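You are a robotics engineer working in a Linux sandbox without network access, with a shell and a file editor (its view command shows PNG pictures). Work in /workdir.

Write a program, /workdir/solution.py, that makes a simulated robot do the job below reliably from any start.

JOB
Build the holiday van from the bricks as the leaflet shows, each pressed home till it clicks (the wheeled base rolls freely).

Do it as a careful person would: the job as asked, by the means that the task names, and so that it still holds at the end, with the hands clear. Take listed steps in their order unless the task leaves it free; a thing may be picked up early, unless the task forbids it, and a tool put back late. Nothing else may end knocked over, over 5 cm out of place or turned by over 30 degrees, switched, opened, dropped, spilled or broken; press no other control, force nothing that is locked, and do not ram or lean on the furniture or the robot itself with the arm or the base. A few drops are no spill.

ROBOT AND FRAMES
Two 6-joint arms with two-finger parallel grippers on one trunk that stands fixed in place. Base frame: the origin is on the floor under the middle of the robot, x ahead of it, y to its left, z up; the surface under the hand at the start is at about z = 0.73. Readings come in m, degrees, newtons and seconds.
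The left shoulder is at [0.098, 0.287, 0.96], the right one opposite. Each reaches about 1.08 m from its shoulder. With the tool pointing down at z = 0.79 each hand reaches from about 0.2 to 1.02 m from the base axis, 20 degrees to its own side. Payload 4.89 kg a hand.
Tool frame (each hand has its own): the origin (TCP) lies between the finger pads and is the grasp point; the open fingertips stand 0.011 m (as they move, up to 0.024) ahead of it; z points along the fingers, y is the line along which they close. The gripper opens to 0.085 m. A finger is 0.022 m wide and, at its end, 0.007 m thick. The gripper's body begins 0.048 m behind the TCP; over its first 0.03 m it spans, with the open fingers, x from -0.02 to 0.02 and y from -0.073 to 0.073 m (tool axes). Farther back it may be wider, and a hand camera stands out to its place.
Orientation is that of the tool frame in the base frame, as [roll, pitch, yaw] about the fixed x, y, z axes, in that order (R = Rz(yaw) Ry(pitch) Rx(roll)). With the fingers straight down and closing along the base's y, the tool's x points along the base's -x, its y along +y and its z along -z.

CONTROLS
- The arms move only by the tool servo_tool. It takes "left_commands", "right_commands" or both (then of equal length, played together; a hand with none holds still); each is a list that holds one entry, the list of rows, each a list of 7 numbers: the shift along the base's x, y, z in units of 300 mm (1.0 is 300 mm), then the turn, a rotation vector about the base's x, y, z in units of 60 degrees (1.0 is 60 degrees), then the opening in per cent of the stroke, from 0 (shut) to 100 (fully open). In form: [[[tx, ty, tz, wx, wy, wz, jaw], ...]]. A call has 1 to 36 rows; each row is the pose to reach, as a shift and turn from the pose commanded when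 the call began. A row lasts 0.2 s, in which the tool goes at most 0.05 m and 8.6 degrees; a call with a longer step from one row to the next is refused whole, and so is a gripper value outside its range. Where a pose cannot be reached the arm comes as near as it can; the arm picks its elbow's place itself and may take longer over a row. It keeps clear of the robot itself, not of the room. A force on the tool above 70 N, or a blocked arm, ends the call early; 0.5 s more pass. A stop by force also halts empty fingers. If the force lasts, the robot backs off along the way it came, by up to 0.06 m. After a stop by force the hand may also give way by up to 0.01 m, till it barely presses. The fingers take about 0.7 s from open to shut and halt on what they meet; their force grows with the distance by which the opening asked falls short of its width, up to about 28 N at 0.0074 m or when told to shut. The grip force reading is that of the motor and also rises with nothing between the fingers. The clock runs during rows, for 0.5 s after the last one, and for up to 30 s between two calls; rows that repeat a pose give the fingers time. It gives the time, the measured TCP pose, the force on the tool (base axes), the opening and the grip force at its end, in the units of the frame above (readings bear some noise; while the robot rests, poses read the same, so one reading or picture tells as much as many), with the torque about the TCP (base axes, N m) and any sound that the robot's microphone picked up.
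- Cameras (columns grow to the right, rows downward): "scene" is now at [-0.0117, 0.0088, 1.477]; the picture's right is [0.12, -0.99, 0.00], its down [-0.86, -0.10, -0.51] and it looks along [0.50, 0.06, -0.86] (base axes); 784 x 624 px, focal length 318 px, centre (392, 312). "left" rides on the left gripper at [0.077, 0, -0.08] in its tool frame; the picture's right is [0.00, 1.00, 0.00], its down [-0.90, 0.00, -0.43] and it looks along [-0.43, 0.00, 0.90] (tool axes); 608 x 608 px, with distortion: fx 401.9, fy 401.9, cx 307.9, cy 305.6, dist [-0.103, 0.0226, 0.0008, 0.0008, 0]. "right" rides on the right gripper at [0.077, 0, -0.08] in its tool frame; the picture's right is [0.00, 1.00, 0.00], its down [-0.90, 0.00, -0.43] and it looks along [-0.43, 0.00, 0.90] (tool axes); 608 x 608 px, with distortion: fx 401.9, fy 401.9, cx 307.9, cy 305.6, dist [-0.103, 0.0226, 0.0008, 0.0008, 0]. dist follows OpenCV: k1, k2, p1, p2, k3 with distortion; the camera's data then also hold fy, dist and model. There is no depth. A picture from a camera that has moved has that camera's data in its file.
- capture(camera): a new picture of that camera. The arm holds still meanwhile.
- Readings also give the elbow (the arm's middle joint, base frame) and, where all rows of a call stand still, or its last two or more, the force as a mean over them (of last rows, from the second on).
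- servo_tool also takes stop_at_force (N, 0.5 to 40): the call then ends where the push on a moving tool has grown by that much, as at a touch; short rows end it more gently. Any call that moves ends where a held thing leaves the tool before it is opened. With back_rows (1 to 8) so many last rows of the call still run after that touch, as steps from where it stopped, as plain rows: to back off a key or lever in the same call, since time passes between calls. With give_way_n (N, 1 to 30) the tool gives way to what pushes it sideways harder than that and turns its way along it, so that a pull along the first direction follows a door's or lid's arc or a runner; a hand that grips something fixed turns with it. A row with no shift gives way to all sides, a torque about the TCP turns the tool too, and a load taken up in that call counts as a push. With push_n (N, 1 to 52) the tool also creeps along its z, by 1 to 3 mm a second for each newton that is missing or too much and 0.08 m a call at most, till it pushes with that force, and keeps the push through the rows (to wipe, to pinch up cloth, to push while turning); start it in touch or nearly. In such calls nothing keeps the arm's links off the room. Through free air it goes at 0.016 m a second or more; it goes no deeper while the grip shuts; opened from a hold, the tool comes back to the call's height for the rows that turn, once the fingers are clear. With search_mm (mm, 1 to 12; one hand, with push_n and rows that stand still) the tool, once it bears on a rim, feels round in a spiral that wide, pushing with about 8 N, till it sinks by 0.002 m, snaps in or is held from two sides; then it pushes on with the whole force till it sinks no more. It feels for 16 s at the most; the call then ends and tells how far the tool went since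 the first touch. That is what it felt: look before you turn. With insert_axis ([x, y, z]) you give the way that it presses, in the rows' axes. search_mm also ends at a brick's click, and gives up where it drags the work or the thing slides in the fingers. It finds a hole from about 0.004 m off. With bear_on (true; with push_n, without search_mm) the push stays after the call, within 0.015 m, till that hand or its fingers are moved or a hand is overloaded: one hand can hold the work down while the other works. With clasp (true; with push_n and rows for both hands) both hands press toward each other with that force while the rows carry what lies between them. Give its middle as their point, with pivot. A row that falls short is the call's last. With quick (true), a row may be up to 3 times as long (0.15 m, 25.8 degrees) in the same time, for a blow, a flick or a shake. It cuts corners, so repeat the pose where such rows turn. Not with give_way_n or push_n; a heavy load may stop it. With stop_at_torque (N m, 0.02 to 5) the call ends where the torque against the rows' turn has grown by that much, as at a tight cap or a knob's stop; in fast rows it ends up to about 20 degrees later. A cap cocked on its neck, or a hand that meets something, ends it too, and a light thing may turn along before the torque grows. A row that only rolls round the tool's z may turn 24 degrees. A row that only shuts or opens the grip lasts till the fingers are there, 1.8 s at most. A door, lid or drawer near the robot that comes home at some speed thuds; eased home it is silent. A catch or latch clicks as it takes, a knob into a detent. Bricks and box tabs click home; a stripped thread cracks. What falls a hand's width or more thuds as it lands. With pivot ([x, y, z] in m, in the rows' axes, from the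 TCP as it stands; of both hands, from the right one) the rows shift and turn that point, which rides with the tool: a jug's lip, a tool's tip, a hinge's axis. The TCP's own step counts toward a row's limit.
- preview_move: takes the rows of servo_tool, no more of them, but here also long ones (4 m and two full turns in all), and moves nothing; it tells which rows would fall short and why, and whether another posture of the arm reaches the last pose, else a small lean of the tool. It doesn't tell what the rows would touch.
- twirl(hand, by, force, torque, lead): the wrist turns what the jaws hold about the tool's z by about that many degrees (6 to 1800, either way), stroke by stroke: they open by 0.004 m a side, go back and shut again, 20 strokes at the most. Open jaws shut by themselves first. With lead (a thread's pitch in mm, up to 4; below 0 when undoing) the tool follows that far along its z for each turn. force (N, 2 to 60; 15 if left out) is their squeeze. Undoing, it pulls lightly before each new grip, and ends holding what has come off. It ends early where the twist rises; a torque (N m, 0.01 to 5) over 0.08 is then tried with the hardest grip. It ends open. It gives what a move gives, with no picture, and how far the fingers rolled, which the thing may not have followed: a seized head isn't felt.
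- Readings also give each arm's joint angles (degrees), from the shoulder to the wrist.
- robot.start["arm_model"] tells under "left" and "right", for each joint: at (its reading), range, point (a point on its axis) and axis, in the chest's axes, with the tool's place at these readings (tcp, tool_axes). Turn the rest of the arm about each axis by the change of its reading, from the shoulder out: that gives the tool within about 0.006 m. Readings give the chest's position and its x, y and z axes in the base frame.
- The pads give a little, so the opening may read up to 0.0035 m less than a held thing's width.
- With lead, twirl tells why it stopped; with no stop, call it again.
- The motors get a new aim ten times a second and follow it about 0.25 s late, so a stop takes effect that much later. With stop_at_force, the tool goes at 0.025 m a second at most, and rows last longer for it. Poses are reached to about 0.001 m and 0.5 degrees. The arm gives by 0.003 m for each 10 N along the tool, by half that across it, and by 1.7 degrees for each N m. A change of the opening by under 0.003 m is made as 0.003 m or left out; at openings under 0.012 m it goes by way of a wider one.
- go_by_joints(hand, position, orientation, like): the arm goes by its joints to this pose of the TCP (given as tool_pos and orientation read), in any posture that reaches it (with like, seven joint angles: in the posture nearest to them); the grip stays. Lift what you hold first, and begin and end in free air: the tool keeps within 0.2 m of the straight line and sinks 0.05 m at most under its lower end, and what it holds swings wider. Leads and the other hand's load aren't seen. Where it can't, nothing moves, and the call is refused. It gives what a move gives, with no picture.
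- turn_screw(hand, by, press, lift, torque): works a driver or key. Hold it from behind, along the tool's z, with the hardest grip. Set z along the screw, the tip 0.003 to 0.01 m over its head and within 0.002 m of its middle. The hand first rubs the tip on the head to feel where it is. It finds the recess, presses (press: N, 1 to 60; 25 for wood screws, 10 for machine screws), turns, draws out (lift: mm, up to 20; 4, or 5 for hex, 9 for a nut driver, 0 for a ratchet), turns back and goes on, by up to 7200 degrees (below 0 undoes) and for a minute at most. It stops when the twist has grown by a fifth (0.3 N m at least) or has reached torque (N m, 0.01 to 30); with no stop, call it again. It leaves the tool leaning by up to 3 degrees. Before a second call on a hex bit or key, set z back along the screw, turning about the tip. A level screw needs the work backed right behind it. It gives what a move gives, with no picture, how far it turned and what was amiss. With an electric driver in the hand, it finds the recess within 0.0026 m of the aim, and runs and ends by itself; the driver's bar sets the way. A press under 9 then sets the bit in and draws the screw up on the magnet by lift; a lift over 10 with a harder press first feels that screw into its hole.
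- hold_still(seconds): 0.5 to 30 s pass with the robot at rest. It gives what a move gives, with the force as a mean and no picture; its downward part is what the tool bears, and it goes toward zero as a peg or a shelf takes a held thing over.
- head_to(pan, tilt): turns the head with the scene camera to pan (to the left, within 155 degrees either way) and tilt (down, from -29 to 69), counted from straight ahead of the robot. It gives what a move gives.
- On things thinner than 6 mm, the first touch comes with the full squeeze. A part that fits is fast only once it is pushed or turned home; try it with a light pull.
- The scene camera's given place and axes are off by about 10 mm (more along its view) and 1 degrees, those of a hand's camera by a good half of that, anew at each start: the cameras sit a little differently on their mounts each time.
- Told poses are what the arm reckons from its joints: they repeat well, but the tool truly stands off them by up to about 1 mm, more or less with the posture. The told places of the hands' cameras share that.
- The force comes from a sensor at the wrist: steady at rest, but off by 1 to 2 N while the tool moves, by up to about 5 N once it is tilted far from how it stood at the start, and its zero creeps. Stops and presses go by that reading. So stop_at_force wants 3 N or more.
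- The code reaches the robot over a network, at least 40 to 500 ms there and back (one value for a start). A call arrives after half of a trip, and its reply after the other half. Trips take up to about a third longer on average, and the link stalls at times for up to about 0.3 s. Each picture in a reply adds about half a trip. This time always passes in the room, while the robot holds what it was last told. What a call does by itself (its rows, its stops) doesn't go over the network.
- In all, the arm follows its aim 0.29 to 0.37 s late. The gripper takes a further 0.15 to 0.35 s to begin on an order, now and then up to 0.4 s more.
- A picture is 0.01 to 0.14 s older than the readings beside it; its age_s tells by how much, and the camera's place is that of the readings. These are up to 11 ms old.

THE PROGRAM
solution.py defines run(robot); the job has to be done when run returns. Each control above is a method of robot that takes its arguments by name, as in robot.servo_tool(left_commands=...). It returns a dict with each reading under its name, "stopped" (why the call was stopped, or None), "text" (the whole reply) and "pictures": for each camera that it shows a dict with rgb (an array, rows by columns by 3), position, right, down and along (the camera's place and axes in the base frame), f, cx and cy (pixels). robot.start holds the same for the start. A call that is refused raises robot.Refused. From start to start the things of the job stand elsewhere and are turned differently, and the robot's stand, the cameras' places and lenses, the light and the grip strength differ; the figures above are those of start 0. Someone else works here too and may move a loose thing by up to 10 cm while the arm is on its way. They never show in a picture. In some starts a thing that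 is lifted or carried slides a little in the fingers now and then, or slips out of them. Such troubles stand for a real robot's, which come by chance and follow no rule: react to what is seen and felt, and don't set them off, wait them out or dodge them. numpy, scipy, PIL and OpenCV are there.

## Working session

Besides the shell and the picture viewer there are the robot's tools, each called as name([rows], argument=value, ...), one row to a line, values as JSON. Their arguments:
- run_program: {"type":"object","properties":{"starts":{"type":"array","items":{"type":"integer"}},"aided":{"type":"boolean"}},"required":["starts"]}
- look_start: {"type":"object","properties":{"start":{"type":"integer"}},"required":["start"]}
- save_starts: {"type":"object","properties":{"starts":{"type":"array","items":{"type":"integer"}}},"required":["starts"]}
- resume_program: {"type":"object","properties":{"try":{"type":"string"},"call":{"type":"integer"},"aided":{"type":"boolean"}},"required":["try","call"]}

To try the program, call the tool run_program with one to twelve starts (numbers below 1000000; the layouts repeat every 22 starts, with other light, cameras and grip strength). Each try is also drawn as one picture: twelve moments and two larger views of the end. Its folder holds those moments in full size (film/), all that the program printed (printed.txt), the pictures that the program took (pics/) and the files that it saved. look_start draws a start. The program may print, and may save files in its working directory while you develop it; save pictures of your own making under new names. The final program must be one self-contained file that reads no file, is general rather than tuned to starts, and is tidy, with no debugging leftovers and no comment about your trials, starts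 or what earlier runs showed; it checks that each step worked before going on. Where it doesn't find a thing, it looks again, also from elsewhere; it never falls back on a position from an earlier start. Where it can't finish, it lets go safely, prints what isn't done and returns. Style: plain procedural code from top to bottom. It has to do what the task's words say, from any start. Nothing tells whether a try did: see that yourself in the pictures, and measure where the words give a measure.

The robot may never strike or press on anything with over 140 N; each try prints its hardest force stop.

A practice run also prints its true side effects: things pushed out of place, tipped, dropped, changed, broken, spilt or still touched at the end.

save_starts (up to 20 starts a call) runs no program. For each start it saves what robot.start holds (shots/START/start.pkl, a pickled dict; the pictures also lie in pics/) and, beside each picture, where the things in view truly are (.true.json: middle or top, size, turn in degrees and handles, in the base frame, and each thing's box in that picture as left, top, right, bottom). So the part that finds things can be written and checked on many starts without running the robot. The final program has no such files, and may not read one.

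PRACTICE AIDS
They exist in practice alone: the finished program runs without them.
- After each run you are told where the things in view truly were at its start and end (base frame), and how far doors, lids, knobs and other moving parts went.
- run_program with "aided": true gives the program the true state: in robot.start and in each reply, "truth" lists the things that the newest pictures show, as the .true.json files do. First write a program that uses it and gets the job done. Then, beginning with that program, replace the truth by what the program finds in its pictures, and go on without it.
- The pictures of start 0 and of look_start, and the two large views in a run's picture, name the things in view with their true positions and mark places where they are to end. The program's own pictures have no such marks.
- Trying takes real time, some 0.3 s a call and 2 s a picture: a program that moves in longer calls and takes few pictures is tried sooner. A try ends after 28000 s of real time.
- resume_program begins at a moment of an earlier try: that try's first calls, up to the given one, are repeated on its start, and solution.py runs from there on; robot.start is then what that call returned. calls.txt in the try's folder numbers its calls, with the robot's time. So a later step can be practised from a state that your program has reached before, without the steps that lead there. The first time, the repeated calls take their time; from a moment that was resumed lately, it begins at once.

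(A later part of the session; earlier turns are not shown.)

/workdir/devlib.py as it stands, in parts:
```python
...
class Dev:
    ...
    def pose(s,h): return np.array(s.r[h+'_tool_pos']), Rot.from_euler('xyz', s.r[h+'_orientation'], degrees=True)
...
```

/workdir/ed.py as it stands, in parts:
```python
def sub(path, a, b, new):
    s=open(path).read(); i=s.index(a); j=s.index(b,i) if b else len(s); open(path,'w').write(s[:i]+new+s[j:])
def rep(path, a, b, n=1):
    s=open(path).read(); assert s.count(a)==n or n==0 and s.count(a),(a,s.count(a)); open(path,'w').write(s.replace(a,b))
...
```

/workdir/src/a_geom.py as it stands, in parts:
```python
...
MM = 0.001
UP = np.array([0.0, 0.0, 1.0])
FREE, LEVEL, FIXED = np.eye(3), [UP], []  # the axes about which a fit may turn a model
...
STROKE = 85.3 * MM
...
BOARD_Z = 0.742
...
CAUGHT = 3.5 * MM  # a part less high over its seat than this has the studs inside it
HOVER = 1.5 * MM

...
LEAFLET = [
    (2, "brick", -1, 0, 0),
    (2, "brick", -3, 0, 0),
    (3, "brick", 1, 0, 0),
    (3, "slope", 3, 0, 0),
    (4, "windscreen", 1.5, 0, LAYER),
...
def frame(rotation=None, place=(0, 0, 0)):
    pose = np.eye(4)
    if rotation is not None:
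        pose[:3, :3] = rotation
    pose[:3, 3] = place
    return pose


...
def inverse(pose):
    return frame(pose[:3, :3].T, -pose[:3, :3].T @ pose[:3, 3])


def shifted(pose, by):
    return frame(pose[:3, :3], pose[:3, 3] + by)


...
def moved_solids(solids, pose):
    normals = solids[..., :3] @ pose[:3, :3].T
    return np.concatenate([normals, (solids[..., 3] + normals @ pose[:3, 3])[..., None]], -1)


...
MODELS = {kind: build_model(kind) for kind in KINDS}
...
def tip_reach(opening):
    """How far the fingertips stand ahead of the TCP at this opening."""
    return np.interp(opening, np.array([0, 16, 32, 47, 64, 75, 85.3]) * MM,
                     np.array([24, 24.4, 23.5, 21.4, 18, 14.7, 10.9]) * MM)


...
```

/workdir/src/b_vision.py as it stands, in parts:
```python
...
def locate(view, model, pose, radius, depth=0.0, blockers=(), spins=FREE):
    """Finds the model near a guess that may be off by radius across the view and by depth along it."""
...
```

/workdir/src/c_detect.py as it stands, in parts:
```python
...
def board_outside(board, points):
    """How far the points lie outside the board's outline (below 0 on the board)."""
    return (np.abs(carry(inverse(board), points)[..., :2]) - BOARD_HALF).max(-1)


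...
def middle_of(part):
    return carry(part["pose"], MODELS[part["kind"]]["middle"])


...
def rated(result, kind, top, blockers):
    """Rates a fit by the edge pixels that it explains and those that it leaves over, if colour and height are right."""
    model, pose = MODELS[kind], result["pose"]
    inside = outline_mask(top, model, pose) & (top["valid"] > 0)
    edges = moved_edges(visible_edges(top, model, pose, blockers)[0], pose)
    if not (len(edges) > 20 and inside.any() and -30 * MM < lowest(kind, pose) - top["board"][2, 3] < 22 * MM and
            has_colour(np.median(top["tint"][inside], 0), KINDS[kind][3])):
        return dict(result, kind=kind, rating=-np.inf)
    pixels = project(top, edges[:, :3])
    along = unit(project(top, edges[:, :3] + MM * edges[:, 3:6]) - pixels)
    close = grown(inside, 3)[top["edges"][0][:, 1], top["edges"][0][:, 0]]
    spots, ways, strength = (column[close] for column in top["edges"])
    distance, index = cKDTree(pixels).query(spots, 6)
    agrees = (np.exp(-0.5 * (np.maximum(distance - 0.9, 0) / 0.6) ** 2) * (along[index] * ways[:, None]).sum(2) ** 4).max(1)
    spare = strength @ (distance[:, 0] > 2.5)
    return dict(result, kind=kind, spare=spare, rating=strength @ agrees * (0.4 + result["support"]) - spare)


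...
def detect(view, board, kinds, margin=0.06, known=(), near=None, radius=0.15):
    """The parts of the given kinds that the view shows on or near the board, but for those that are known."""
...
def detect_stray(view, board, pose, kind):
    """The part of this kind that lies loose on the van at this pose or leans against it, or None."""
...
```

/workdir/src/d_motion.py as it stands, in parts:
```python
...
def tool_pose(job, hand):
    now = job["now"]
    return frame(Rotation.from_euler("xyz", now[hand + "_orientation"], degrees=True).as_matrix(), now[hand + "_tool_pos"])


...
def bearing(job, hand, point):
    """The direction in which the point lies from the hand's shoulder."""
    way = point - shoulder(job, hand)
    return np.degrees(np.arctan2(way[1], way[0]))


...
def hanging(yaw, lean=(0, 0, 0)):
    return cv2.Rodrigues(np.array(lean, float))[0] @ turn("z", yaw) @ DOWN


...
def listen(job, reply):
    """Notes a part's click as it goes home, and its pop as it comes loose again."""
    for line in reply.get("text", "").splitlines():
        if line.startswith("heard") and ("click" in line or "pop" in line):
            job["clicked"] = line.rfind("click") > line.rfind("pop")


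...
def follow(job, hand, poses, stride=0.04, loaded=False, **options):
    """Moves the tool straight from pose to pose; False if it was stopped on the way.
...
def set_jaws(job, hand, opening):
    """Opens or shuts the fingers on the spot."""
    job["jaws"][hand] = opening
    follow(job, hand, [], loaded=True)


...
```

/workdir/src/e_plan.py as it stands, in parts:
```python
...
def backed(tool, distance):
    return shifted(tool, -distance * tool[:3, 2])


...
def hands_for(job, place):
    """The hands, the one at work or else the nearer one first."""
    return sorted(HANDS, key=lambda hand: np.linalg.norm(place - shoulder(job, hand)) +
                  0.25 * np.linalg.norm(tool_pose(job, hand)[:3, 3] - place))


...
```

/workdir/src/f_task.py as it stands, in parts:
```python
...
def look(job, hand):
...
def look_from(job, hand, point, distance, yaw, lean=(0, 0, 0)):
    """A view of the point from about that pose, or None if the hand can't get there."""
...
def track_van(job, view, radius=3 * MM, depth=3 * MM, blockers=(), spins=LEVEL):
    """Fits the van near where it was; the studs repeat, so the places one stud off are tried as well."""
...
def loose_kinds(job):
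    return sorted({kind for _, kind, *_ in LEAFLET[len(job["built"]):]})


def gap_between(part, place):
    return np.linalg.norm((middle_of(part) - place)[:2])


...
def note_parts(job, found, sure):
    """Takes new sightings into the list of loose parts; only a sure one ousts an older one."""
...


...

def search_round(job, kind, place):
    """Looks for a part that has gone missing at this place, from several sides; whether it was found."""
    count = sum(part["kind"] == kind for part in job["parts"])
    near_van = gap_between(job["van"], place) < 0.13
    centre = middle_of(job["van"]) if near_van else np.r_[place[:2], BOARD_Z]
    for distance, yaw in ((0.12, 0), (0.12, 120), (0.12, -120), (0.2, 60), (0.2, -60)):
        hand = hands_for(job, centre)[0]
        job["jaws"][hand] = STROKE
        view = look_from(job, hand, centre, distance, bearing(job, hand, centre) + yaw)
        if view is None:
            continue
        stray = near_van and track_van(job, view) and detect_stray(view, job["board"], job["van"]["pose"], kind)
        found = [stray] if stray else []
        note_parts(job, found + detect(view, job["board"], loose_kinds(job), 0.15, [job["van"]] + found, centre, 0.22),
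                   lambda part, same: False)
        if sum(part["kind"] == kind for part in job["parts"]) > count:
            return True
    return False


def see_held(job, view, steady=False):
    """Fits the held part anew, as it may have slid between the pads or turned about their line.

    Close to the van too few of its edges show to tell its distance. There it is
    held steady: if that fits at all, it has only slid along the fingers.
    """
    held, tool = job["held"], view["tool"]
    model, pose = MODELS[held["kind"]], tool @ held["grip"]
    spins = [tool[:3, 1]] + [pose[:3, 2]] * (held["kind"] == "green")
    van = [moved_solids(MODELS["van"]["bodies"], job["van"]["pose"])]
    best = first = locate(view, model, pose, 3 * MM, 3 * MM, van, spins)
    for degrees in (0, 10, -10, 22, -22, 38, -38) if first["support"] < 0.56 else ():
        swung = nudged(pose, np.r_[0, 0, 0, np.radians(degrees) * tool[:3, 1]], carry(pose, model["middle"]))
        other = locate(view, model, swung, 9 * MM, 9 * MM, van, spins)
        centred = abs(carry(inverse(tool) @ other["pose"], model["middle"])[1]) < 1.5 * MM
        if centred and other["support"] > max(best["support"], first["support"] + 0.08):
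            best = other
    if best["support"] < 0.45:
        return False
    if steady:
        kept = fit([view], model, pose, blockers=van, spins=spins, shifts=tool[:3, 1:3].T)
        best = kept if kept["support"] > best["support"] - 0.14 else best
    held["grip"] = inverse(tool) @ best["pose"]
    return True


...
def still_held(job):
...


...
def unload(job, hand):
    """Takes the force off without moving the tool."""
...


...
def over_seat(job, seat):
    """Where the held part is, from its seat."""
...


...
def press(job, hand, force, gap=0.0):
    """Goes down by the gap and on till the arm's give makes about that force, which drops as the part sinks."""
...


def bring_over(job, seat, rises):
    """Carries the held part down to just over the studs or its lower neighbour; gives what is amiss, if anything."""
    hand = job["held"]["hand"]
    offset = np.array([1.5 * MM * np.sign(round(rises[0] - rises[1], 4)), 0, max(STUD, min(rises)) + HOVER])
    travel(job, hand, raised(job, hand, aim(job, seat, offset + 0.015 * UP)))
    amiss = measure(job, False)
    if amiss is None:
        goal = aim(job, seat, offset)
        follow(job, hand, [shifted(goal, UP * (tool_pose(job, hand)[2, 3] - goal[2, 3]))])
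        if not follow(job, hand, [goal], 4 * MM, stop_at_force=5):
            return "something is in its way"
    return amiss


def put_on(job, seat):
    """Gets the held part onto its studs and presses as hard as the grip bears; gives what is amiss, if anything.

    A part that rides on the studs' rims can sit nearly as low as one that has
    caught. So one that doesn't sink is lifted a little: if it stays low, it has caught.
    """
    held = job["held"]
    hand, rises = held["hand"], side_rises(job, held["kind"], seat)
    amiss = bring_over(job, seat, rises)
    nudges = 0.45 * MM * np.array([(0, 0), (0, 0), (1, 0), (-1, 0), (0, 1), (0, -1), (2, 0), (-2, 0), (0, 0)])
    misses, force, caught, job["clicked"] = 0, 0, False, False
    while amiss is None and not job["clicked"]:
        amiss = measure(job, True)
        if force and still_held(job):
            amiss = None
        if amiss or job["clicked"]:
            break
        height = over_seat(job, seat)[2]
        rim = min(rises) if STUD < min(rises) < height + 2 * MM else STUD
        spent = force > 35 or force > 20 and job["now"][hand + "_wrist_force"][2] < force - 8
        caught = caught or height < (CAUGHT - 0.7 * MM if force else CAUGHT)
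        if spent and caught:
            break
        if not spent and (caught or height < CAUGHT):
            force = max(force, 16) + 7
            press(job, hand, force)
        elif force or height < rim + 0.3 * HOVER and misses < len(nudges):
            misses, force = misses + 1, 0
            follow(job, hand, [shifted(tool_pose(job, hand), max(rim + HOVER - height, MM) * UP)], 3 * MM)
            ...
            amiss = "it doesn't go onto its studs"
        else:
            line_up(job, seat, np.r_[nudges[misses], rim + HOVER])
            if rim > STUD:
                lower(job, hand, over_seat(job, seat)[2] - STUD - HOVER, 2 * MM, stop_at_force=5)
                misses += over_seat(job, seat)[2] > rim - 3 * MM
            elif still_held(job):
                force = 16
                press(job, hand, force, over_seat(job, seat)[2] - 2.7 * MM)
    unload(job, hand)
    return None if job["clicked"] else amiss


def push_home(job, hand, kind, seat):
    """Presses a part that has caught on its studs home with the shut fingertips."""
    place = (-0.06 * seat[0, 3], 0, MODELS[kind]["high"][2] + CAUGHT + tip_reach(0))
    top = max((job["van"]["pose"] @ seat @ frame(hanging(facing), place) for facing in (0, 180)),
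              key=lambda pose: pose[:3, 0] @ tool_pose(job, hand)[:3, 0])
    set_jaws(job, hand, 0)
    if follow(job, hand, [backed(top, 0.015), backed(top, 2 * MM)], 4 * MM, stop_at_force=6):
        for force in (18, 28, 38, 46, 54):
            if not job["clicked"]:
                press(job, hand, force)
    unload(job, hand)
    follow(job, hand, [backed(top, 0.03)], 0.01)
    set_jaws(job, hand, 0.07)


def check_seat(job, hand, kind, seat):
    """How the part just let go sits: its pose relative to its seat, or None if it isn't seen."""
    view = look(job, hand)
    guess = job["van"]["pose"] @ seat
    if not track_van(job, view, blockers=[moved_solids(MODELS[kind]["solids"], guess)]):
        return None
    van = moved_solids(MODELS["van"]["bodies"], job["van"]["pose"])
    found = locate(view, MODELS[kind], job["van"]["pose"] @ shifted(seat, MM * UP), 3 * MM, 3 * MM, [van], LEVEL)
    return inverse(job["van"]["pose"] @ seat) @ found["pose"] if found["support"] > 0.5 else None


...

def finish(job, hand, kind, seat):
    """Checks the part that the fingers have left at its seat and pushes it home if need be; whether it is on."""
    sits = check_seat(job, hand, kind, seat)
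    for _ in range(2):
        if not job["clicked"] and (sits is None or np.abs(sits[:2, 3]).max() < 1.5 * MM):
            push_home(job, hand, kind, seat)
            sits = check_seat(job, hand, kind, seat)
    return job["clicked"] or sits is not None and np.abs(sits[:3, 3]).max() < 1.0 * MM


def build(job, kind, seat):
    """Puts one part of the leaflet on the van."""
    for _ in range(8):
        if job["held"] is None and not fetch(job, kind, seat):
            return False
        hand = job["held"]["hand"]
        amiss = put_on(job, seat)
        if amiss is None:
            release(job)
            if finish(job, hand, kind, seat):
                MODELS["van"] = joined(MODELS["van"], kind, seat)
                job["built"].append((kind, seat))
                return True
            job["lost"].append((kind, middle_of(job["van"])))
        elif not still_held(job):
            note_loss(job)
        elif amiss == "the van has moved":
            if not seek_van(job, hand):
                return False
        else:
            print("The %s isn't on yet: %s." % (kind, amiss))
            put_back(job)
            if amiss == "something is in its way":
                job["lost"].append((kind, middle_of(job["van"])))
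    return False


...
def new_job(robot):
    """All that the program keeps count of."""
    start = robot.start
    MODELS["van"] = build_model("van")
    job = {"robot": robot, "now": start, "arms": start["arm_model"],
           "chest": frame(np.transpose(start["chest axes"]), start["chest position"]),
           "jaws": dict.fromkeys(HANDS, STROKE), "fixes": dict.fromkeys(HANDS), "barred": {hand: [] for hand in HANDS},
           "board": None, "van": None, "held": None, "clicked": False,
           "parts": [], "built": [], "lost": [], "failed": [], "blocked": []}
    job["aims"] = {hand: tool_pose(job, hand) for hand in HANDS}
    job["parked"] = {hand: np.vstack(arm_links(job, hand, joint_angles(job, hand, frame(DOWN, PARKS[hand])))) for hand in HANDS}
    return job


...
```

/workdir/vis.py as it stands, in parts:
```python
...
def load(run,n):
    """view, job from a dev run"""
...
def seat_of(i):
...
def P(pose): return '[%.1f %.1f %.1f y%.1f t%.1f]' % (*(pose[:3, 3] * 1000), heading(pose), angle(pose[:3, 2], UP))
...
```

```bash
cd /workdir; cat ed.py; python3 - <<'E'
from ed import *
rep(C,'''    return dict(result, kind=kind, spare=spare, rating=strength @ agrees * (0.4 + result["support"]) - spare)''','''    crosswise = np.linalg.eigvalsh(ways.T * (strength * agrees) @ ways)[0]
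    return dict(result, kind=kind, spare=spare, crosswise=crosswise, rating=strength @ agrees * (0.4 + result["support"]) - spare)''')
E
cat > t34.py <<'E'
# replay all detect / detect_stray calls of a run, print crosswise
from vis import *
import sys,re
run=sys.argv[1]; maxn=int(sys.argv[2]) if len(sys.argv)>2 else 999
lines=open('runs/%s/log.txt'%run).read().split('\n'); n=None; done=0
for l in lines:
    m=re.search(r'look \w+ view(\d+)',l)
    if m: n=int(m.group(1))
    if '= detect_stray' in l and 'None' not in l or '= detect (' in l and 'van[' not in l and '()' not in l and ('t0.0' not in l or re.search(r't[1-9]',l)):
        v,job=load(run,n)
        if 'stray' in l:
            s=detect_stray(v,job['board'],job['van']['pose'],l.split('detect_stray ')[1].split('[')[0]); f=[s] if s else []
        else: f=detect(v,job['board'],loose_kinds(job),0.15,[job['van']])
        for p in f: print(run,n,'stray' if 'stray' in l else 'det',p['kind'],P(p['pose']),'s%.2f/%.2f r%.0f sp%.0f cw%.0f out%.0f'%(p['support'],p['shown'],p['rating'],p['spare'],p['crosswise'],1000*board_outside(job['board'],middle_of(p))),flush=True)
        done+=1
        if done>=maxn: break
E
nproc; (timeout 550 python3 t34.py 020_start68 22 > o1.txt 2>&1 &  timeout 550 sh -c 'python3 t34.py 020_start73; python3 t34.py 020_start85; python3 t34.py 020_start77; python3 t34.py 020_start79' > o2.txt 2>&1; wait); cat o1.txt o2.txt | cut -c5-
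```

```text
def sub(path, a, b, new):
    s=open(path).read(); i=s.index(a); j=s.index(b,i) if b else len(s); open(path,'w').write(s[:i]+new+s[j:])
def rep(path, a, b, n=1):
    s=open(path).read(); assert s.count(a)==n or n==0 and s.count(a),(a,s.count(a)); open(path,'w').write(s.replace(a,b))
A,B,C,D,E,F,T='src/a_geom.py','src/b_vision.py','src/c_detect.py','src/d_motion.py','src/e_plan.py','src/f_task.py','devtail.py'
2
start68 16 det brick [858.1 -84.6 740.8 y177.0 t0.0] s0.67/1.00 r648 sp2 cw253 out-129
start68 16 det slope [964.7 -197.7 736.7 y23.9 t16.9] s0.67/1.00 r374 sp10 cw119 out29
start68 16 det brick [582.2 -76.8 732.4 y45.7 t0.0] s0.70/0.57 r321 sp4 cw144 out24
start68 16 det green [830.8 -189.7 734.9 y18.7 t0.0] s0.55/1.00 r194 sp3 cw96 out-72
start68 16 det red [893.1 -268.2 734.6 y88.3 t27.1] s0.62/1.00 r225 sp9 cw111 out31
start68 16 det plate [661.2 -115.5 745.3 y-176.3 t0.0] s0.57/1.00 r626 sp16 cw304 out-4
start68 37 det slope [962.5 -197.4 739.8 y24.1 t17.0] s0.73/1.00 r437 sp14 cw114 out8
start68 57 stray window [536.3 196.7 740.5 y151.8 t1.5] s0.73/0.66 r172 sp8 cw60 out-138
start68 59 stray window [536.3 196.6 740.1 y151.6 t1.5] s0.75/0.67 r173 sp10 cw57 out-138
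start68 59 det plate [554.0 34.8 740.2 y118.6 t0.0] s0.79/0.37 r280 sp1 cw108 out-37
start68 59 det window [832.3 247.3 748.5 y2.7 t41.4] s0.60/0.97 r128 sp1 cw15 out59
start68 59 det window [536.9 197.7 740.9 y151.6 t0.0] s0.73/0.66 r214 sp10 cw58 out-139
start68 59 det window [873.8 184.0 766.2 y113.1 t47.2] s0.53/1.00 r136 sp52 cw15 out20
start68 68 stray window [689.5 229.0 866.3 y-58.2 t141.5] s0.62/1.00 r149 sp6 cw1 out-60
start68 70 stray window [700.8 255.8 828.4 y-170.1 t69.6] s0.68/1.00 r134 sp9 cw1 out-48
start68 70 det plate [861.7 190.9 759.8 y173.3 t55.4] s0.61/1.00 r184 sp35 cw5 out31
start68 70 det plate [554.1 34.6 740.5 y118.7 t0.0] s0.80/0.37 r278 sp0 cw107 out-37
start68 70 det window [831.6 256.0 775.5 y37.2 t125.4] s0.51/0.92 r128 sp0 cw15 out63
start68 72 stray window [706.9 246.2 831.9 y-172.6 t68.0] s0.69/1.00 r150 sp16 cw2 out-51
start68 72 det plate [553.9 34.7 740.1 y118.6 t0.0] s0.79/0.38 r288 sp0 cw112 out-37
start68 72 det window [825.0 246.7 755.2 y3.1 t41.4] s0.62/0.94 r130 sp1 cw14 out53
start68 73 stray window [669.2 238.0 878.7 y-55.4 t143.8] s0.65/1.00 r130 sp25 cw1 out-68
start68 73 det plate [554.1 34.3 740.4 y118.7 t0.0] s0.79/0.36 r269 sp0 cw103 out-37
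start68 73 det window [834.9 246.8 745.8 y2.2 t42.9] s0.61/0.97 r121 sp1 cw13 out61
start68 73 det window [874.2 183.5 766.3 y113.2 t47.0] s0.53/1.00 r138 sp55 cw15 out20
start68 77 det plate [658.7 -113.0 741.4 y3.5 t0.0] s0.70/1.00 r826 sp6 cw374 out-9
start68 77 det plate [553.9 35.2 740.7 y118.6 t0.0] s0.75/1.00 r708 sp11 cw280 out-37
start68 77 det window [525.0 290.7 740.9 y150.1 t0.0] s0.77/1.00 r390 sp9 cw121 out-144
start68 79 stray window [671.4 234.8 880.1 y-55.8 t143.6] s0.69/1.00 r146 sp27 cw1 out-68
start68 79 det plate [554.1 34.7 740.4 y118.7 t0.0] s0.80/0.38 r291 sp1 cw115 out-37
start68 79 det window [814.2 246.4 766.6 y3.2 t41.4] s0.62/0.94 r137 sp3 cw10 out45
start68 79 det window [873.4 183.9 766.9 y113.1 t47.1] s0.53/1.00 r136 sp57 cw15 out20
start68 81 stray window [692.1 223.7 868.4 y-58.9 t140.9] s0.64/1.00 r151 sp13 cw1 out-62
start68 81 det plate [554.1 34.7 740.6 y118.6 t0.0] s0.80/0.38 r292 sp0 cw113 out-37
start68 81 det window [814.1 245.7 765.3 y2.9 t42.4] s0.64/0.94 r142 sp1 cw14 out45
start68 81 det window [874.4 183.6 766.1 y113.5 t46.8] s0.52/1.00 r142 sp51 cw15 out20
start68 83 stray window [684.6 236.1 863.4 y-57.9 t141.8] s0.62/1.00 r144 sp1 cw1 out-58
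start68 85 stray window [698.6 228.9 855.0 y-60.9 t139.0] s0.63/1.00 r129 sp0 cw1 out-54
start68 85 det plate [554.2 34.5 740.1 y118.7 t0.0] s0.81/0.38 r289 sp0 cw111 out-37
start68 85 det window [808.7 245.3 769.4 y2.6 t42.8] s0.63/0.93 r144 sp2 cw16 out41
start68 85 det window [874.6 183.7 765.9 y113.1 t47.1] s0.53/1.00 r139 sp53 cw15 out21
start68 87 stray window [691.2 225.7 867.3 y-58.5 t141.3] s0.64/1.00 r155 sp15 cw1 out-61
start68 88 stray window [673.4 231.9 880.5 y-56.7 t135.5] s0.65/1.00 r160 sp35 cw1 out-66
start73 16 det brick [924.4 -143.2 740.4 y169.8 t0.0] s0.77/1.00 r754 sp24 cw252 out-48
start73 16 det brick [822.8 -31.6 740.3 y128.8 t0.0] s0.75/1.00 r662 sp12 cw250 out-162
start73 16 det slope [630.6 -59.8 741.5 y98.0 t0.0] s0.76/1.00 r574 sp37 cw185 out-22
start73 16 det green [728.6 7.6 737.2 y44.7 t0.0] s0.70/1.00 r265 sp22 cw123 out-139
start73 16 det red [957.5 -236.0 734.9 y6.9 t22.3] s0.67/1.00 r244 sp26 cw125 out45
start73 16 det plate [710.1 -151.0 742.9 y6.6 t0.0] s0.75/1.00 r741 sp35 cw317 out-14
start73 42 stray slope [678.0 60.5 741.3 y-11.0 t0.0] s0.78/1.00 r630 sp19 cw192 out-141
start73 58 stray windscreen [700.6 163.6 793.5 y134.1 t3.7] s0.85/1.00 r466 sp94 cw151 out-111
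start85 16 det brick [886.3 -201.1 740.7 y55.1 t0.0] s0.74/1.00 r612 sp7 cw230 out-39
start85 16 det brick [840.8 -115.9 740.6 y93.1 t0.0] s0.73/1.00 r759 sp0 cw266 out-131
start85 16 det green [968.5 -147.4 736.0 y-1.6 t0.0] s0.67/1.00 r280 sp9 cw121 out-17
start85 16 det red [764.2 18.5 739.1 y32.9 t0.0] s0.75/1.00 r378 sp7 cw161 out-161
start85 16 det plate [687.5 -128.6 742.5 y119.2 t0.0] s0.74/1.00 r695 sp23 cw268 out-20
start85 16 det windscreen [621.9 -4.3 738.9 y48.1 t0.0] s0.67/0.31 r126 sp13 cw42 out-65
start85 16 det brick [886.3 -201.1 740.7 y55.1 t0.0] s0.74/1.00 r612 sp7 cw230 out-39
start85 16 det brick [840.8 -115.9 740.6 y93.1 t0.0] s0.73/1.00 r759 sp0 cw266 out-131
start85 16 det green [968.5 -147.4 736.0 y-1.6 t0.0] s0.67/1.00 r280 sp9 cw121 out-17
start85 16 det red [764.2 18.5 739.1 y32.9 t0.0] s0.75/1.00 r378 sp7 cw161 out-161
start85 16 det plate [687.5 -128.6 742.5 y119.2 t0.0] s0.74/1.00 r695 sp23 cw268 out-20
start85 16 det windscreen [621.9 -4.3 738.9 y48.1 t0.0] s0.67/0.31 r126 sp13 cw42 out-65
start85 24 det brick [430.5 282.1 740.8 y45.8 t0.0] s0.76/1.00 r632 sp50 cw249 out-75
start85 24 det brick [487.7 343.5 741.2 y42.0 t0.0] s0.80/1.00 r670 sp47 cw225 out-72
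start85 24 det plate [436.1 399.7 739.1 y137.3 t23.7] s0.78/1.00 r631 sp5 cw212 out6
start85 24 det yellow [537.6 286.8 741.3 y1.3 t0.0] s0.86/1.00 r489 sp6 cw180 out-143
start85 36 det slope [572.2 -55.1 745.3 y-167.1 t90.6] s0.83/1.00 r364 sp9 cw85 out32
start85 36 det plate [686.9 -128.1 742.0 y119.2 t0.0] s0.79/0.76 r629 sp12 cw213 out-9
start85 36 det window [628.5 -11.1 741.7 y139.5 t0.0] s0.83/1.00 r378 sp86 cw163 out-51
start85 55 stray brick [636.0 228.5 796.6 y134.0 t1.4] s0.70/1.00 r292 sp34 cw144 out-114
start85 62 det red [764.5 17.5 740.2 y32.8 t0.0] s0.81/1.00 r391 sp2 cw147 out-167
start85 62 det plate [686.7 -127.9 741.7 y119.1 t0.0] s0.79/0.53 r344 sp12 cw137 out-9
start85 62 det window [628.2 -11.2 741.6 y139.3 t0.0] s0.88/1.00 r392 sp6 cw123 out-51
start85 87 det plate [436.4 400.1 739.5 y137.5 t23.4] s0.82/1.00 r628 sp11 cw208 out6
start77 16 det brick [362.5 -416.8 740.5 y29.8 t0.0] s0.60/1.00 r491 sp6 cw199 out-63
start77 16 det slope [443.5 -235.2 739.8 y-72.3 t0.0] s0.74/1.00 r526 sp5 cw168 out-148
start77 16 det green [459.9 -360.9 741.2 y39.5 t0.0] s0.61/1.00 r233 sp9 cw115 out-119
start77 16 det red [486.5 -436.3 739.0 y24.6 t0.0] s0.77/1.00 r406 sp5 cw167 out-44
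start77 16 det plate [333.1 -146.4 741.5 y163.9 t0.0] s0.78/0.90 r725 sp9 cw276 out-38
start77 43 det brick [407.7 318.1 740.6 y50.1 t0.0] s0.80/0.68 r380 sp29 cw125 out-3
start77 43 det windscreen [322.1 298.9 741.5 y51.8 t0.0] s0.75/1.00 r547 sp103 cw166 out-22
start77 43 det window [274.9 229.7 738.6 y11.1 t19.5] s0.81/0.85 r237 sp11 cw74 out17
start77 64 det plate [413.4 85.6 741.2 y1.5 t0.0] s0.60/0.53 r191 sp8 cw67 out-128
start77 64 det yellow [274.5 170.2 736.3 y63.5 t20.9] s0.81/1.00 r281 sp30 cw143 out15
start77 64 det window [275.0 229.7 738.2 y11.0 t19.4] s0.71/1.00 r231 sp26 cw93 out17
start77 98 det yellow [274.9 170.4 737.0 y63.9 t21.2] s0.65/1.00 r245 sp28 cw143 out15
start77 99 det yellow [274.5 170.3 737.1 y63.7 t20.9] s0.69/1.00 r245 sp33 cw140 out15
start79 16 det brick [248.4 -487.3 736.3 y47.5 t16.8] s0.74/1.00 r512 sp24 cw204 out26
start79 16 det slope [416.4 -311.8 740.2 y-59.9 t0.0] s0.78/1.00 r589 sp11 cw177 out-144
start79 16 det brick [325.0 -338.0 740.2 y52.4 t0.0] s0.66/1.00 r657 sp0 cw260 out-105
start79 16 det green [430.7 -221.6 736.2 y43.9 t0.0] s0.71/1.00 r296 sp22 cw135 out-129
start79 16 det red [383.0 -448.6 739.0 y22.8 t0.0] s0.81/1.00 r419 sp3 cw167 out-16
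start79 16 det plate [238.2 -177.6 742.5 y78.6 t0.0] s0.81/1.00 r799 sp20 cw273 out-18
start79 16 det brick [248.4 -487.3 736.3 y47.5 t16.8] s0.74/1.00 r512 sp24 cw204 out26
start79 16 det slope [416.4 -311.8 740.2 y-59.9 t0.0] s0.78/1.00 r589 sp11 cw177 out-144
start79 16 det brick [325.0 -338.0 740.2 y52.4 t0.0] s0.66/1.00 r657 sp0 cw260 out-105
start79 16 det green [430.7 -221.6 736.2 y43.9 t0.0] s0.71/1.00 r296 sp22 cw135 out-129
start79 16 det red [383.0 -448.6 739.0 y22.8 t0.0] s0.81/1.00 r419 sp3 cw167 out-16
start79 16 det plate [238.2 -177.6 742.5 y78.6 t0.0] s0.81/1.00 r799 sp20 cw273 out-18
start79 27 det brick [410.3 270.5 741.0 y95.7 t0.0] s0.82/1.00 r677 sp15 cw231 out-51
start79 27 det yellow [304.8 333.4 736.1 y0.1 t25.0] s0.79/1.00 r341 sp6 cw149 out17
start79 27 det window [383.5 324.9 736.6 y-173.5 t86.2] s0.82/1.00 r305 sp10 cw122 out25
start79 27 det windscreen [234.9 174.2 740.6 y111.3 t0.0] s0.78/0.23 r127 sp8 cw12 out-13
start79 56 det yellow [305.1 333.4 736.6 y-0.1 t24.3] s0.80/1.00 r320 sp20 cw131 out17
start79 56 det window [383.4 324.2 737.6 y-173.5 t89.6] s0.80/1.00 r300 sp50 cw125 out24
start79 64 det brick [248.5 -486.5 738.4 y47.4 t16.7] s0.79/1.00 r592 sp18 cw250 out12
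start79 90 det yellow [304.9 333.7 736.4 y-0.1 t24.0] s0.90/1.00 r243 sp39 cw115 out17
```

```bash
cd /workdir; python3 - <<'E'
from ed import *
rep(C,'''    crosswise = np.linalg.eigvalsh(ways.T * (strength * agrees) @ ways)[0]
    return dict(result, kind=kind, spare=spare, crosswise=crosswise, rating=strength @ agrees * (0.4 + result["support"]) - spare)''','''    crosswise = np.linalg.eigvalsh(ways.T * (strength * agrees) @ ways)[0]
    rating = min(strength @ agrees * (0.4 + result["support"]) - spare, 5 * crosswise)
    return dict(result, kind=kind, spare=spare, rating=rating)''')
rep(C,'''    """Rates a fit by the edge pixels that it explains and those that it leaves over, if colour and height are right."""''',
'''    """Rates a fit by the edge pixels that it explains and those that it leaves over, if colour and height are right.

    Edges that all run one way, like the board's rim, make no part.
    """''')
rep(D,'''            job["clicked"] = line.rfind("click") > line.rfind("pop")''','''            job["clicked"] = line.rfind("click") > line.rfind("pop")
            job["popped"] |= "pop" in line''')
rep(F,'''"held": None, "clicked": False,''','''"held": None, "clicked": False, "popped": False,''')
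sub(F,'def search_round','def see_held','''def count_of(job, kind):
    return sum(part["kind"] == kind for part in job["parts"])


def missing_kinds(job):
    """The kinds of which fewer loose parts are known than the leaflet still needs."""
    needed = [kind for _, kind, *_ in LEAFLET[len(job["built"]):]]
    return [kind for kind in loose_kinds(job) if count_of(job, kind) < needed.count(kind)]


def search_round(job, kind, place):
    """Looks for a part that has gone missing at this place, from several sides; whether it was found."""
    count = count_of(job, kind)
    near_van = gap_between(job["van"], place) < 0.13
    centre = middle_of(job["van"]) if near_van else np.r_[place[:2], BOARD_Z]
    for distance, yaw in ((0.12, 0), (0.12, 120), (0.12, -120), (0.2, 60), (0.2, -60)):
        hand = hands_for(job, centre)[0]
        job["jaws"][hand] = STROKE
        view = look_from(job, hand, centre, distance, bearing(job, hand, centre) + yaw)
        if view is None:
            continue
        stray = near_van and track_van(job, view) and detect_stray(view, job["board"], job["van"]["pose"], kind)
        found = [stray] if stray else []
        note_parts(job, found + detect(view, job["board"], loose_kinds(job), 0.15, [job["van"]] + found, centre, 0.22),
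                   lambda part, same: False)
        if count_of(job, kind) > count:
            return True
    return False


''')
rep(F,'''        if not follow(job, hand, [goal], 4 * MM, stop_at_force=5):
            return "something is in its way"
''','''        follow(job, hand, [goal], 4 * MM, stop_at_force=5)
        if tool_pose(job, hand)[2, 3] > goal[2, 3] + 4 * MM:
            return "something is in its way"
''')
rep(F,'''def put_on(job, seat):''','''def comes_free(job):
    """Lifts the held part a little; whether the van stays behind. If it doesn't, the part is lowered again."""
    held, van = job["held"], job["van"]
    hand, before = held["hand"], tool_pose(job, held["hand"])
    follow(job, hand, [shifted(before, 0.014 * UP)], 4 * MM)
    view = look(job, hand)
    load = moved_solids(MODELS[held["kind"]]["solids"], view["tool"] @ held["grip"])
    if not still_held(job) or track_van(job, view, blockers=[load]) and job["van"]["pose"][2, 3] < BOARD_Z + 3 * MM:
        return True
    job["van"] = van
    follow(job, hand, [shifted(before, -3 * MM * UP)], 2 * MM, stop_at_force=5)
    return False


def put_on(job, seat):''')
rep(F,'''    misses, force, caught, job["clicked"] = 0, 0, False, False
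''','''    misses, force, pressed, caught, job["clicked"] = 0, 0, False, False, False
''')
rep(F,'''        caught = caught or height < (CAUGHT - 0.7 * MM if force else CAUGHT)''','''        caught = caught or height < (SUNK if force else CAUGHT)''')
rep(F,'''                press(job, hand, force, over_seat(job, seat)[2] - 2.7 * MM)
    unload(job, hand)
    return None if job["clicked"] else amiss
''','''                press(job, hand, force, over_seat(job, seat)[2] - 2.7 * MM)
        pressed = pressed or force > 0
    unload(job, hand)
    if job["clicked"] or amiss and pressed and still_held(job) and not comes_free(job):
        return None
    return amiss
''')
rep(A,'''HOVER = 1.5 * MM''','''SUNK = 2.2 * MM  # the same for a part under load, which looks lower than it is
HOVER = 1.5 * MM''')
sub(F,'def push_home','def check_seat','''def push_home(job, hand, kind, seat):
    """Presses a part that has caught on its studs with the shut fingertips; whether it clicks or lies on its seat.

    Once something has been heard to pop, a click may be that of another part, so the push goes on to the full force.
    """
    place = (-0.06 * seat[0, 3], 0, MODELS[kind]["high"][2] + tip_reach(0))
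    home = max((job["van"]["pose"] @ seat @ frame(hanging(facing), place) for facing in (0, 180)),
               key=lambda pose: pose[:3, 0] @ tool_pose(job, hand)[:3, 0])
    set_jaws(job, hand, 0)
    if follow(job, hand, [backed(home, 0.02), backed(home, CAUGHT + 2 * MM)], 4 * MM, stop_at_force=6):
        for force in (18, 28, 38, 46, 54):
            if (job["popped"] or not job["clicked"]) and tool_pose(job, hand)[2, 3] > home[2, 3] - 3 * MM:
                press(job, hand, force)
    height = tool_pose(job, hand)[2, 3] - home[2, 3]
    unload(job, hand)
    follow(job, hand, [backed(home, 0.035)], 0.01)
    set_jaws(job, hand, 0.07)
    return job["clicked"] or abs(height) < 1.4 * MM


''')
rep(F,'''3 * MM, 3 * MM, [van], LEVEL)
    return inverse''','''3 * MM, 3 * MM, [van])
    return inverse''')
sub(F,'def finish','def build(','''def finish(job, hand, kind, seat):
    """Checks the part that the fingers have left at its seat and pushes it home if need be; whether it is on."""
    sits = check_seat(job, hand, kind, seat)
    if job["clicked"] and not job["popped"]:
        return True
    there = job["clicked"] or sits is None or np.abs(sits[:2, 3]).max() < 3.5 * MM
    return there and push_home(job, hand, kind, seat)


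''')
rep(F,'''                job["lost"].append((kind, middle_of(job["van"])))
    return False
''','''                job["lost"] += [(other, middle_of(job["van"])) for other in missing_kinds(job)]
    return False
''')
E
cat > t35.py <<'E'
# replay check_seat with free and level fit
from vis import *
import sys,re
for run in sys.argv[1:]:
  lines=open('runs/%s/log.txt'%run).read().split('\n'); n=None
  for l in lines:
    m=re.search(r'look \w+ view(\d+)',l)
    if m: n=int(m.group(1))
    if '= check_seat' in l:
        v,job=load(run,n); kind,seat=seat_of(len(job['built']))
        guess = job["van"]["pose"] @ seat
        track_van(job, v, blockers=[moved_solids(MODELS[kind]["solids"], guess)])
        van = moved_solids(MODELS["van"]["bodies"], job["van"]["pose"]); o=[]
        for sp in (LEVEL,FREE):
            f=locate(v, MODELS[kind], job["van"]["pose"] @ shifted(seat, MM * UP), 3 * MM, 3 * MM, [van], sp)
            o.append(P(inverse(job["van"]["pose"] @ seat) @ f["pose"])+' s%.2f'%f['support'])
        print(run[4:],n,kind,*o)
E
python3 t35.py 020_start73 020_start87 020_start79 020_start85
```

```text
start73 23 brick [0.1 0.0 0.1 y-0.0 t0.0] s0.85 [-0.1 0.0 0.1 y-0.0 t0.5] s0.86
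start73 30 brick [-0.2 0.0 -0.1 y0.1 t0.0] s0.84 [0.1 0.0 0.0 y-0.0 t0.7] s0.85
start73 38 brick [-0.0 0.1 0.1 y0.0 t0.0] s0.77 [-0.3 0.0 0.2 y0.0 t0.9] s0.80
start73 39 brick [0.2 0.0 -0.1 y-0.1 t0.0] s0.77 [-0.0 -0.0 0.0 y-0.2 t0.8] s0.80
start73 40 brick [0.3 0.0 -0.4 y0.0 t0.0] s0.79 [0.1 -0.0 -0.2 y-0.1 t0.7] s0.80
start73 47 slope [0.3 -0.1 -0.0 y0.1 t0.0] s0.76 [0.2 -0.1 0.1 y-0.1 t0.3] s0.77
start73 57 windscreen [-2.7 0.1 0.8 y0.1 t0.0] s0.50 [0.2 0.1 0.6 y-0.0 t3.7] s0.86
start87 24 brick [0.1 -0.1 0.2 y-0.1 t0.0] s0.76 [-0.3 0.0 -0.1 y-0.3 t0.9] s0.80
start87 31 brick [0.0 -0.1 0.1 y-0.1 t0.0] s0.69 [0.4 -0.1 0.3 y-0.0 t1.3] s0.73
start87 37 brick [0.0 -0.0 0.2 y0.2 t0.0] s0.81 [-0.3 -0.0 0.4 y0.1 t0.6] s0.82
start87 43 slope [0.4 0.1 -0.1 y0.3 t0.0] s0.75 [0.3 0.0 -0.1 y0.1 t0.4] s0.75
start87 48 windscreen [-0.4 -0.1 -0.1 y0.1 t0.0] s0.81 [-0.3 -0.1 -0.0 y0.1 t0.3] s0.83
start87 54 brick [0.1 0.1 0.0 y-0.1 t0.0] s0.77 [0.0 0.0 0.0 y-0.0 t0.2] s0.77
start87 59 window [1.9 -0.2 2.9 y-0.0 t0.0] s0.79 [1.8 -0.0 2.8 y-0.0 t0.2] s0.79
start87 64 window [1.3 -0.1 2.1 y-0.0 t0.0] s0.78 [1.7 0.3 2.5 y-0.1 t0.9] s0.79
start87 72 brick [-0.1 0.1 -0.3 y-0.3 t0.0] s0.75 [-0.2 0.1 -0.4 y-0.2 t0.3] s0.79
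start87 80 plate [0.9 0.1 1.0 y-0.2 t0.0] s0.53 [0.1 0.1 1.5 y-0.3 t3.7] s0.82
start87 81 plate [0.1 0.1 0.1 y-0.2 t0.0] s0.81 [0.1 0.1 0.1 y-0.2 t0.2] s0.81
start87 93 plate [-0.5 0.0 1.7 y0.2 t0.0] s0.54 [0.1 -0.0 1.5 y0.2 t3.6] s0.80
start87 94 plate [0.1 -0.0 -0.1 y0.2 t0.0] s0.85 [0.1 -0.0 -0.1 y0.1 t0.2] s0.85
start87 98 yellow [0.4 -0.1 0.1 y-0.3 t0.0] s0.76 [-0.2 -0.2 -0.3 y-0.1 t1.0] s0.79
start87 102 red [-0.3 -0.0 -0.3 y0.3 t0.0] s0.80 [0.1 0.0 -0.0 y0.3 t0.9] s0.83
start87 109 green [0.5 -0.0 -1.3 y0.0 t0.0] s0.75 [0.2 0.3 -0.9 y0.2 t0.8] s0.76
start79 21 brick [-0.0 -0.1 0.0 y-0.0 t0.0] s0.82 [-0.1 0.0 -0.0 y-0.2 t0.6] s0.84
start79 26 brick [-0.1 -0.1 -0.2 y-0.0 t0.0] s0.80 [0.1 -0.1 -0.1 y0.2 t0.9] s0.81
start79 32 brick [-0.1 0.0 0.2 y0.0 t0.0] s0.78 [-0.2 -0.0 0.3 y-0.0 t0.7] s0.78
start79 37 slope [0.4 0.1 0.1 y0.2 t0.0] s0.69 [0.4 0.0 0.1 y0.1 t0.1] s0.70
start79 41 windscreen [-0.2 -0.1 0.4 y0.1 t0.0] s0.87 [-0.2 -0.1 0.5 y0.0 t0.2] s0.87
start79 47 brick [-0.0 -0.0 -0.1 y-0.1 t0.0] s0.77 [0.7 -0.1 0.3 y-0.1 t1.1] s0.81
start79 55 window [1.4 -0.1 2.3 y-0.0 t0.0] s0.83 [1.2 0.1 2.2 y-0.1 t0.4] s0.83
start79 63 window [0.3 -0.1 0.6 y-0.2 t0.0] s0.83 [1.1 0.7 1.2 y-0.2 t1.4] s0.85
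start79 72 brick [-0.3 0.2 0.1 y-0.6 t0.0] s0.74 [-0.1 0.0 0.3 y-0.2 t0.8] s0.76
start79 73 brick [-0.0 -0.0 -0.0 y-0.0 t0.0] s0.76 [0.1 -0.0 0.0 y0.0 t0.3] s0.75
start79 80 plate [0.3 -0.0 2.6 y-0.1 t0.0] s0.70 [-0.1 -0.0 2.4 y-0.2 t1.8] s0.84
start79 81 plate [-0.1 0.0 -0.2 y-0.1 t0.0] s0.88 [-0.1 0.0 -0.2 y-0.2 t0.1] s0.88
start79 88 plate [-0.3 0.1 1.4 y-0.0 t0.0] s0.54 [0.1 0.0 1.6 y0.1 t3.7] s0.79
start79 89 plate [0.0 0.0 0.2 y0.1 t0.0] s0.86 [0.1 0.0 0.2 y0.1 t0.1] s0.85
start79 95 yellow [-0.4 -0.2 -0.6 y-0.0 t0.0] s0.83 [-0.1 -0.1 -0.3 y-0.1 t0.6] s0.84
start79 99 red [-0.7 0.0 -0.8 y-0.1 t0.0] s0.81 [0.2 -0.1 0.0 y0.1 t1.5] s0.84
start79 104 green [0.4 0.1 -1.0 y0.2 t0.0] s0.74 [0.7 0.1 -1.3 y0.3 t0.5] s0.76
start85 23 brick [0.1 0.1 0.2 y-0.0 t0.0] s0.83 [-0.1 -0.0 0.2 y0.1 t0.6] s0.85
start85 28 brick [-0.5 -0.1 -0.3 y-0.1 t0.0] s0.79 [0.1 -0.1 0.0 y0.0 t1.1] s0.85
start85 35 brick [0.1 0.0 -0.1 y-0.0 t0.0] s0.78 [-0.1 0.0 0.0 y-0.0 t0.6] s0.77
start85 42 slope [0.5 -0.1 -0.3 y-0.0 t0.0] s0.76 [0.4 -0.1 -0.1 y-0.0 t0.2] s0.75
start85 46 windscreen [-0.0 0.1 0.0 y0.0 t0.0] s0.82 [0.0 0.0 0.1 y-0.0 t0.3] s0.83
start85 54 brick [0.7 -5.3 3.8 y-0.0 t0.0] s0.83 [0.5 -5.3 3.7 y-0.0 t0.5] s0.86
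start85 61 brick [-0.2 -0.1 -0.3 y0.1 t0.0] s0.85 [-0.1 -0.1 -0.2 y0.1 t0.3] s0.79
start85 66 window [-0.4 -0.0 0.0 y0.0 t0.0] s0.83 [1.0 -0.2 1.2 y0.1 t1.1] s0.87
start85 71 window [0.1 0.1 0.4 y-0.1 t0.0] s0.84 [1.0 -0.2 1.0 y-0.0 t0.9] s0.86
start85 77 brick [-0.3 -0.0 -0.5 y0.0 t0.0] s0.80 [-0.1 -0.0 -0.4 y0.0 t0.4] s0.80
start85 85 plate [0.4 0.0 1.0 y0.3 t0.0] s0.56 [-0.3 0.1 1.2 y0.1 t3.3] s0.88
start85 86 plate [-0.2 -0.0 -0.3 y0.0 t0.0] s0.89 [-0.1 -0.0 -0.2 y0.1 t0.2] s0.89
start85 94 plate [0.3 -0.1 -0.1 y-0.1 t0.0] s0.80 [0.2 -0.1 -0.1 y-0.0 t0.2] s0.80
start85 100 yellow [-0.4 -0.0 -0.8 y-0.2 t0.0] s0.86 [-0.3 -0.1 -0.7 y-0.1 t0.2] s0.86
start85 105 red [-0.3 -0.1 -0.7 y-0.4 t0.0] s0.76 [-0.4 -0.3 -0.8 y-0.2 t0.7] s0.78
start85 113 green [0.5 0.0 -0.9 y0.1 t0.0] s0.79 [0.2 -0.1 -0.7 y0.1 t0.5] s0.80
```

```bash
cd /workdir
./mk.sh; python3 -c "import ast;ast.parse(open('solution.py').read())"; python3 -m pyflakes solution.py 2>/dev/null | head; cat mk.sh
```

```text
1918 solution.py
#!/bin/bash
# mk.sh [limit] : dev build ; mk.sh final : clean build
cd /workdir; cat src/[a-z]_*.py > solution.py
if [ "$1" != final ]; then cat devtail.py >> solution.py; echo "_LIMIT = ${1:-99}" >> solution.py; fi
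python3 -m py_compile solution.py && wc -l solution.py
```

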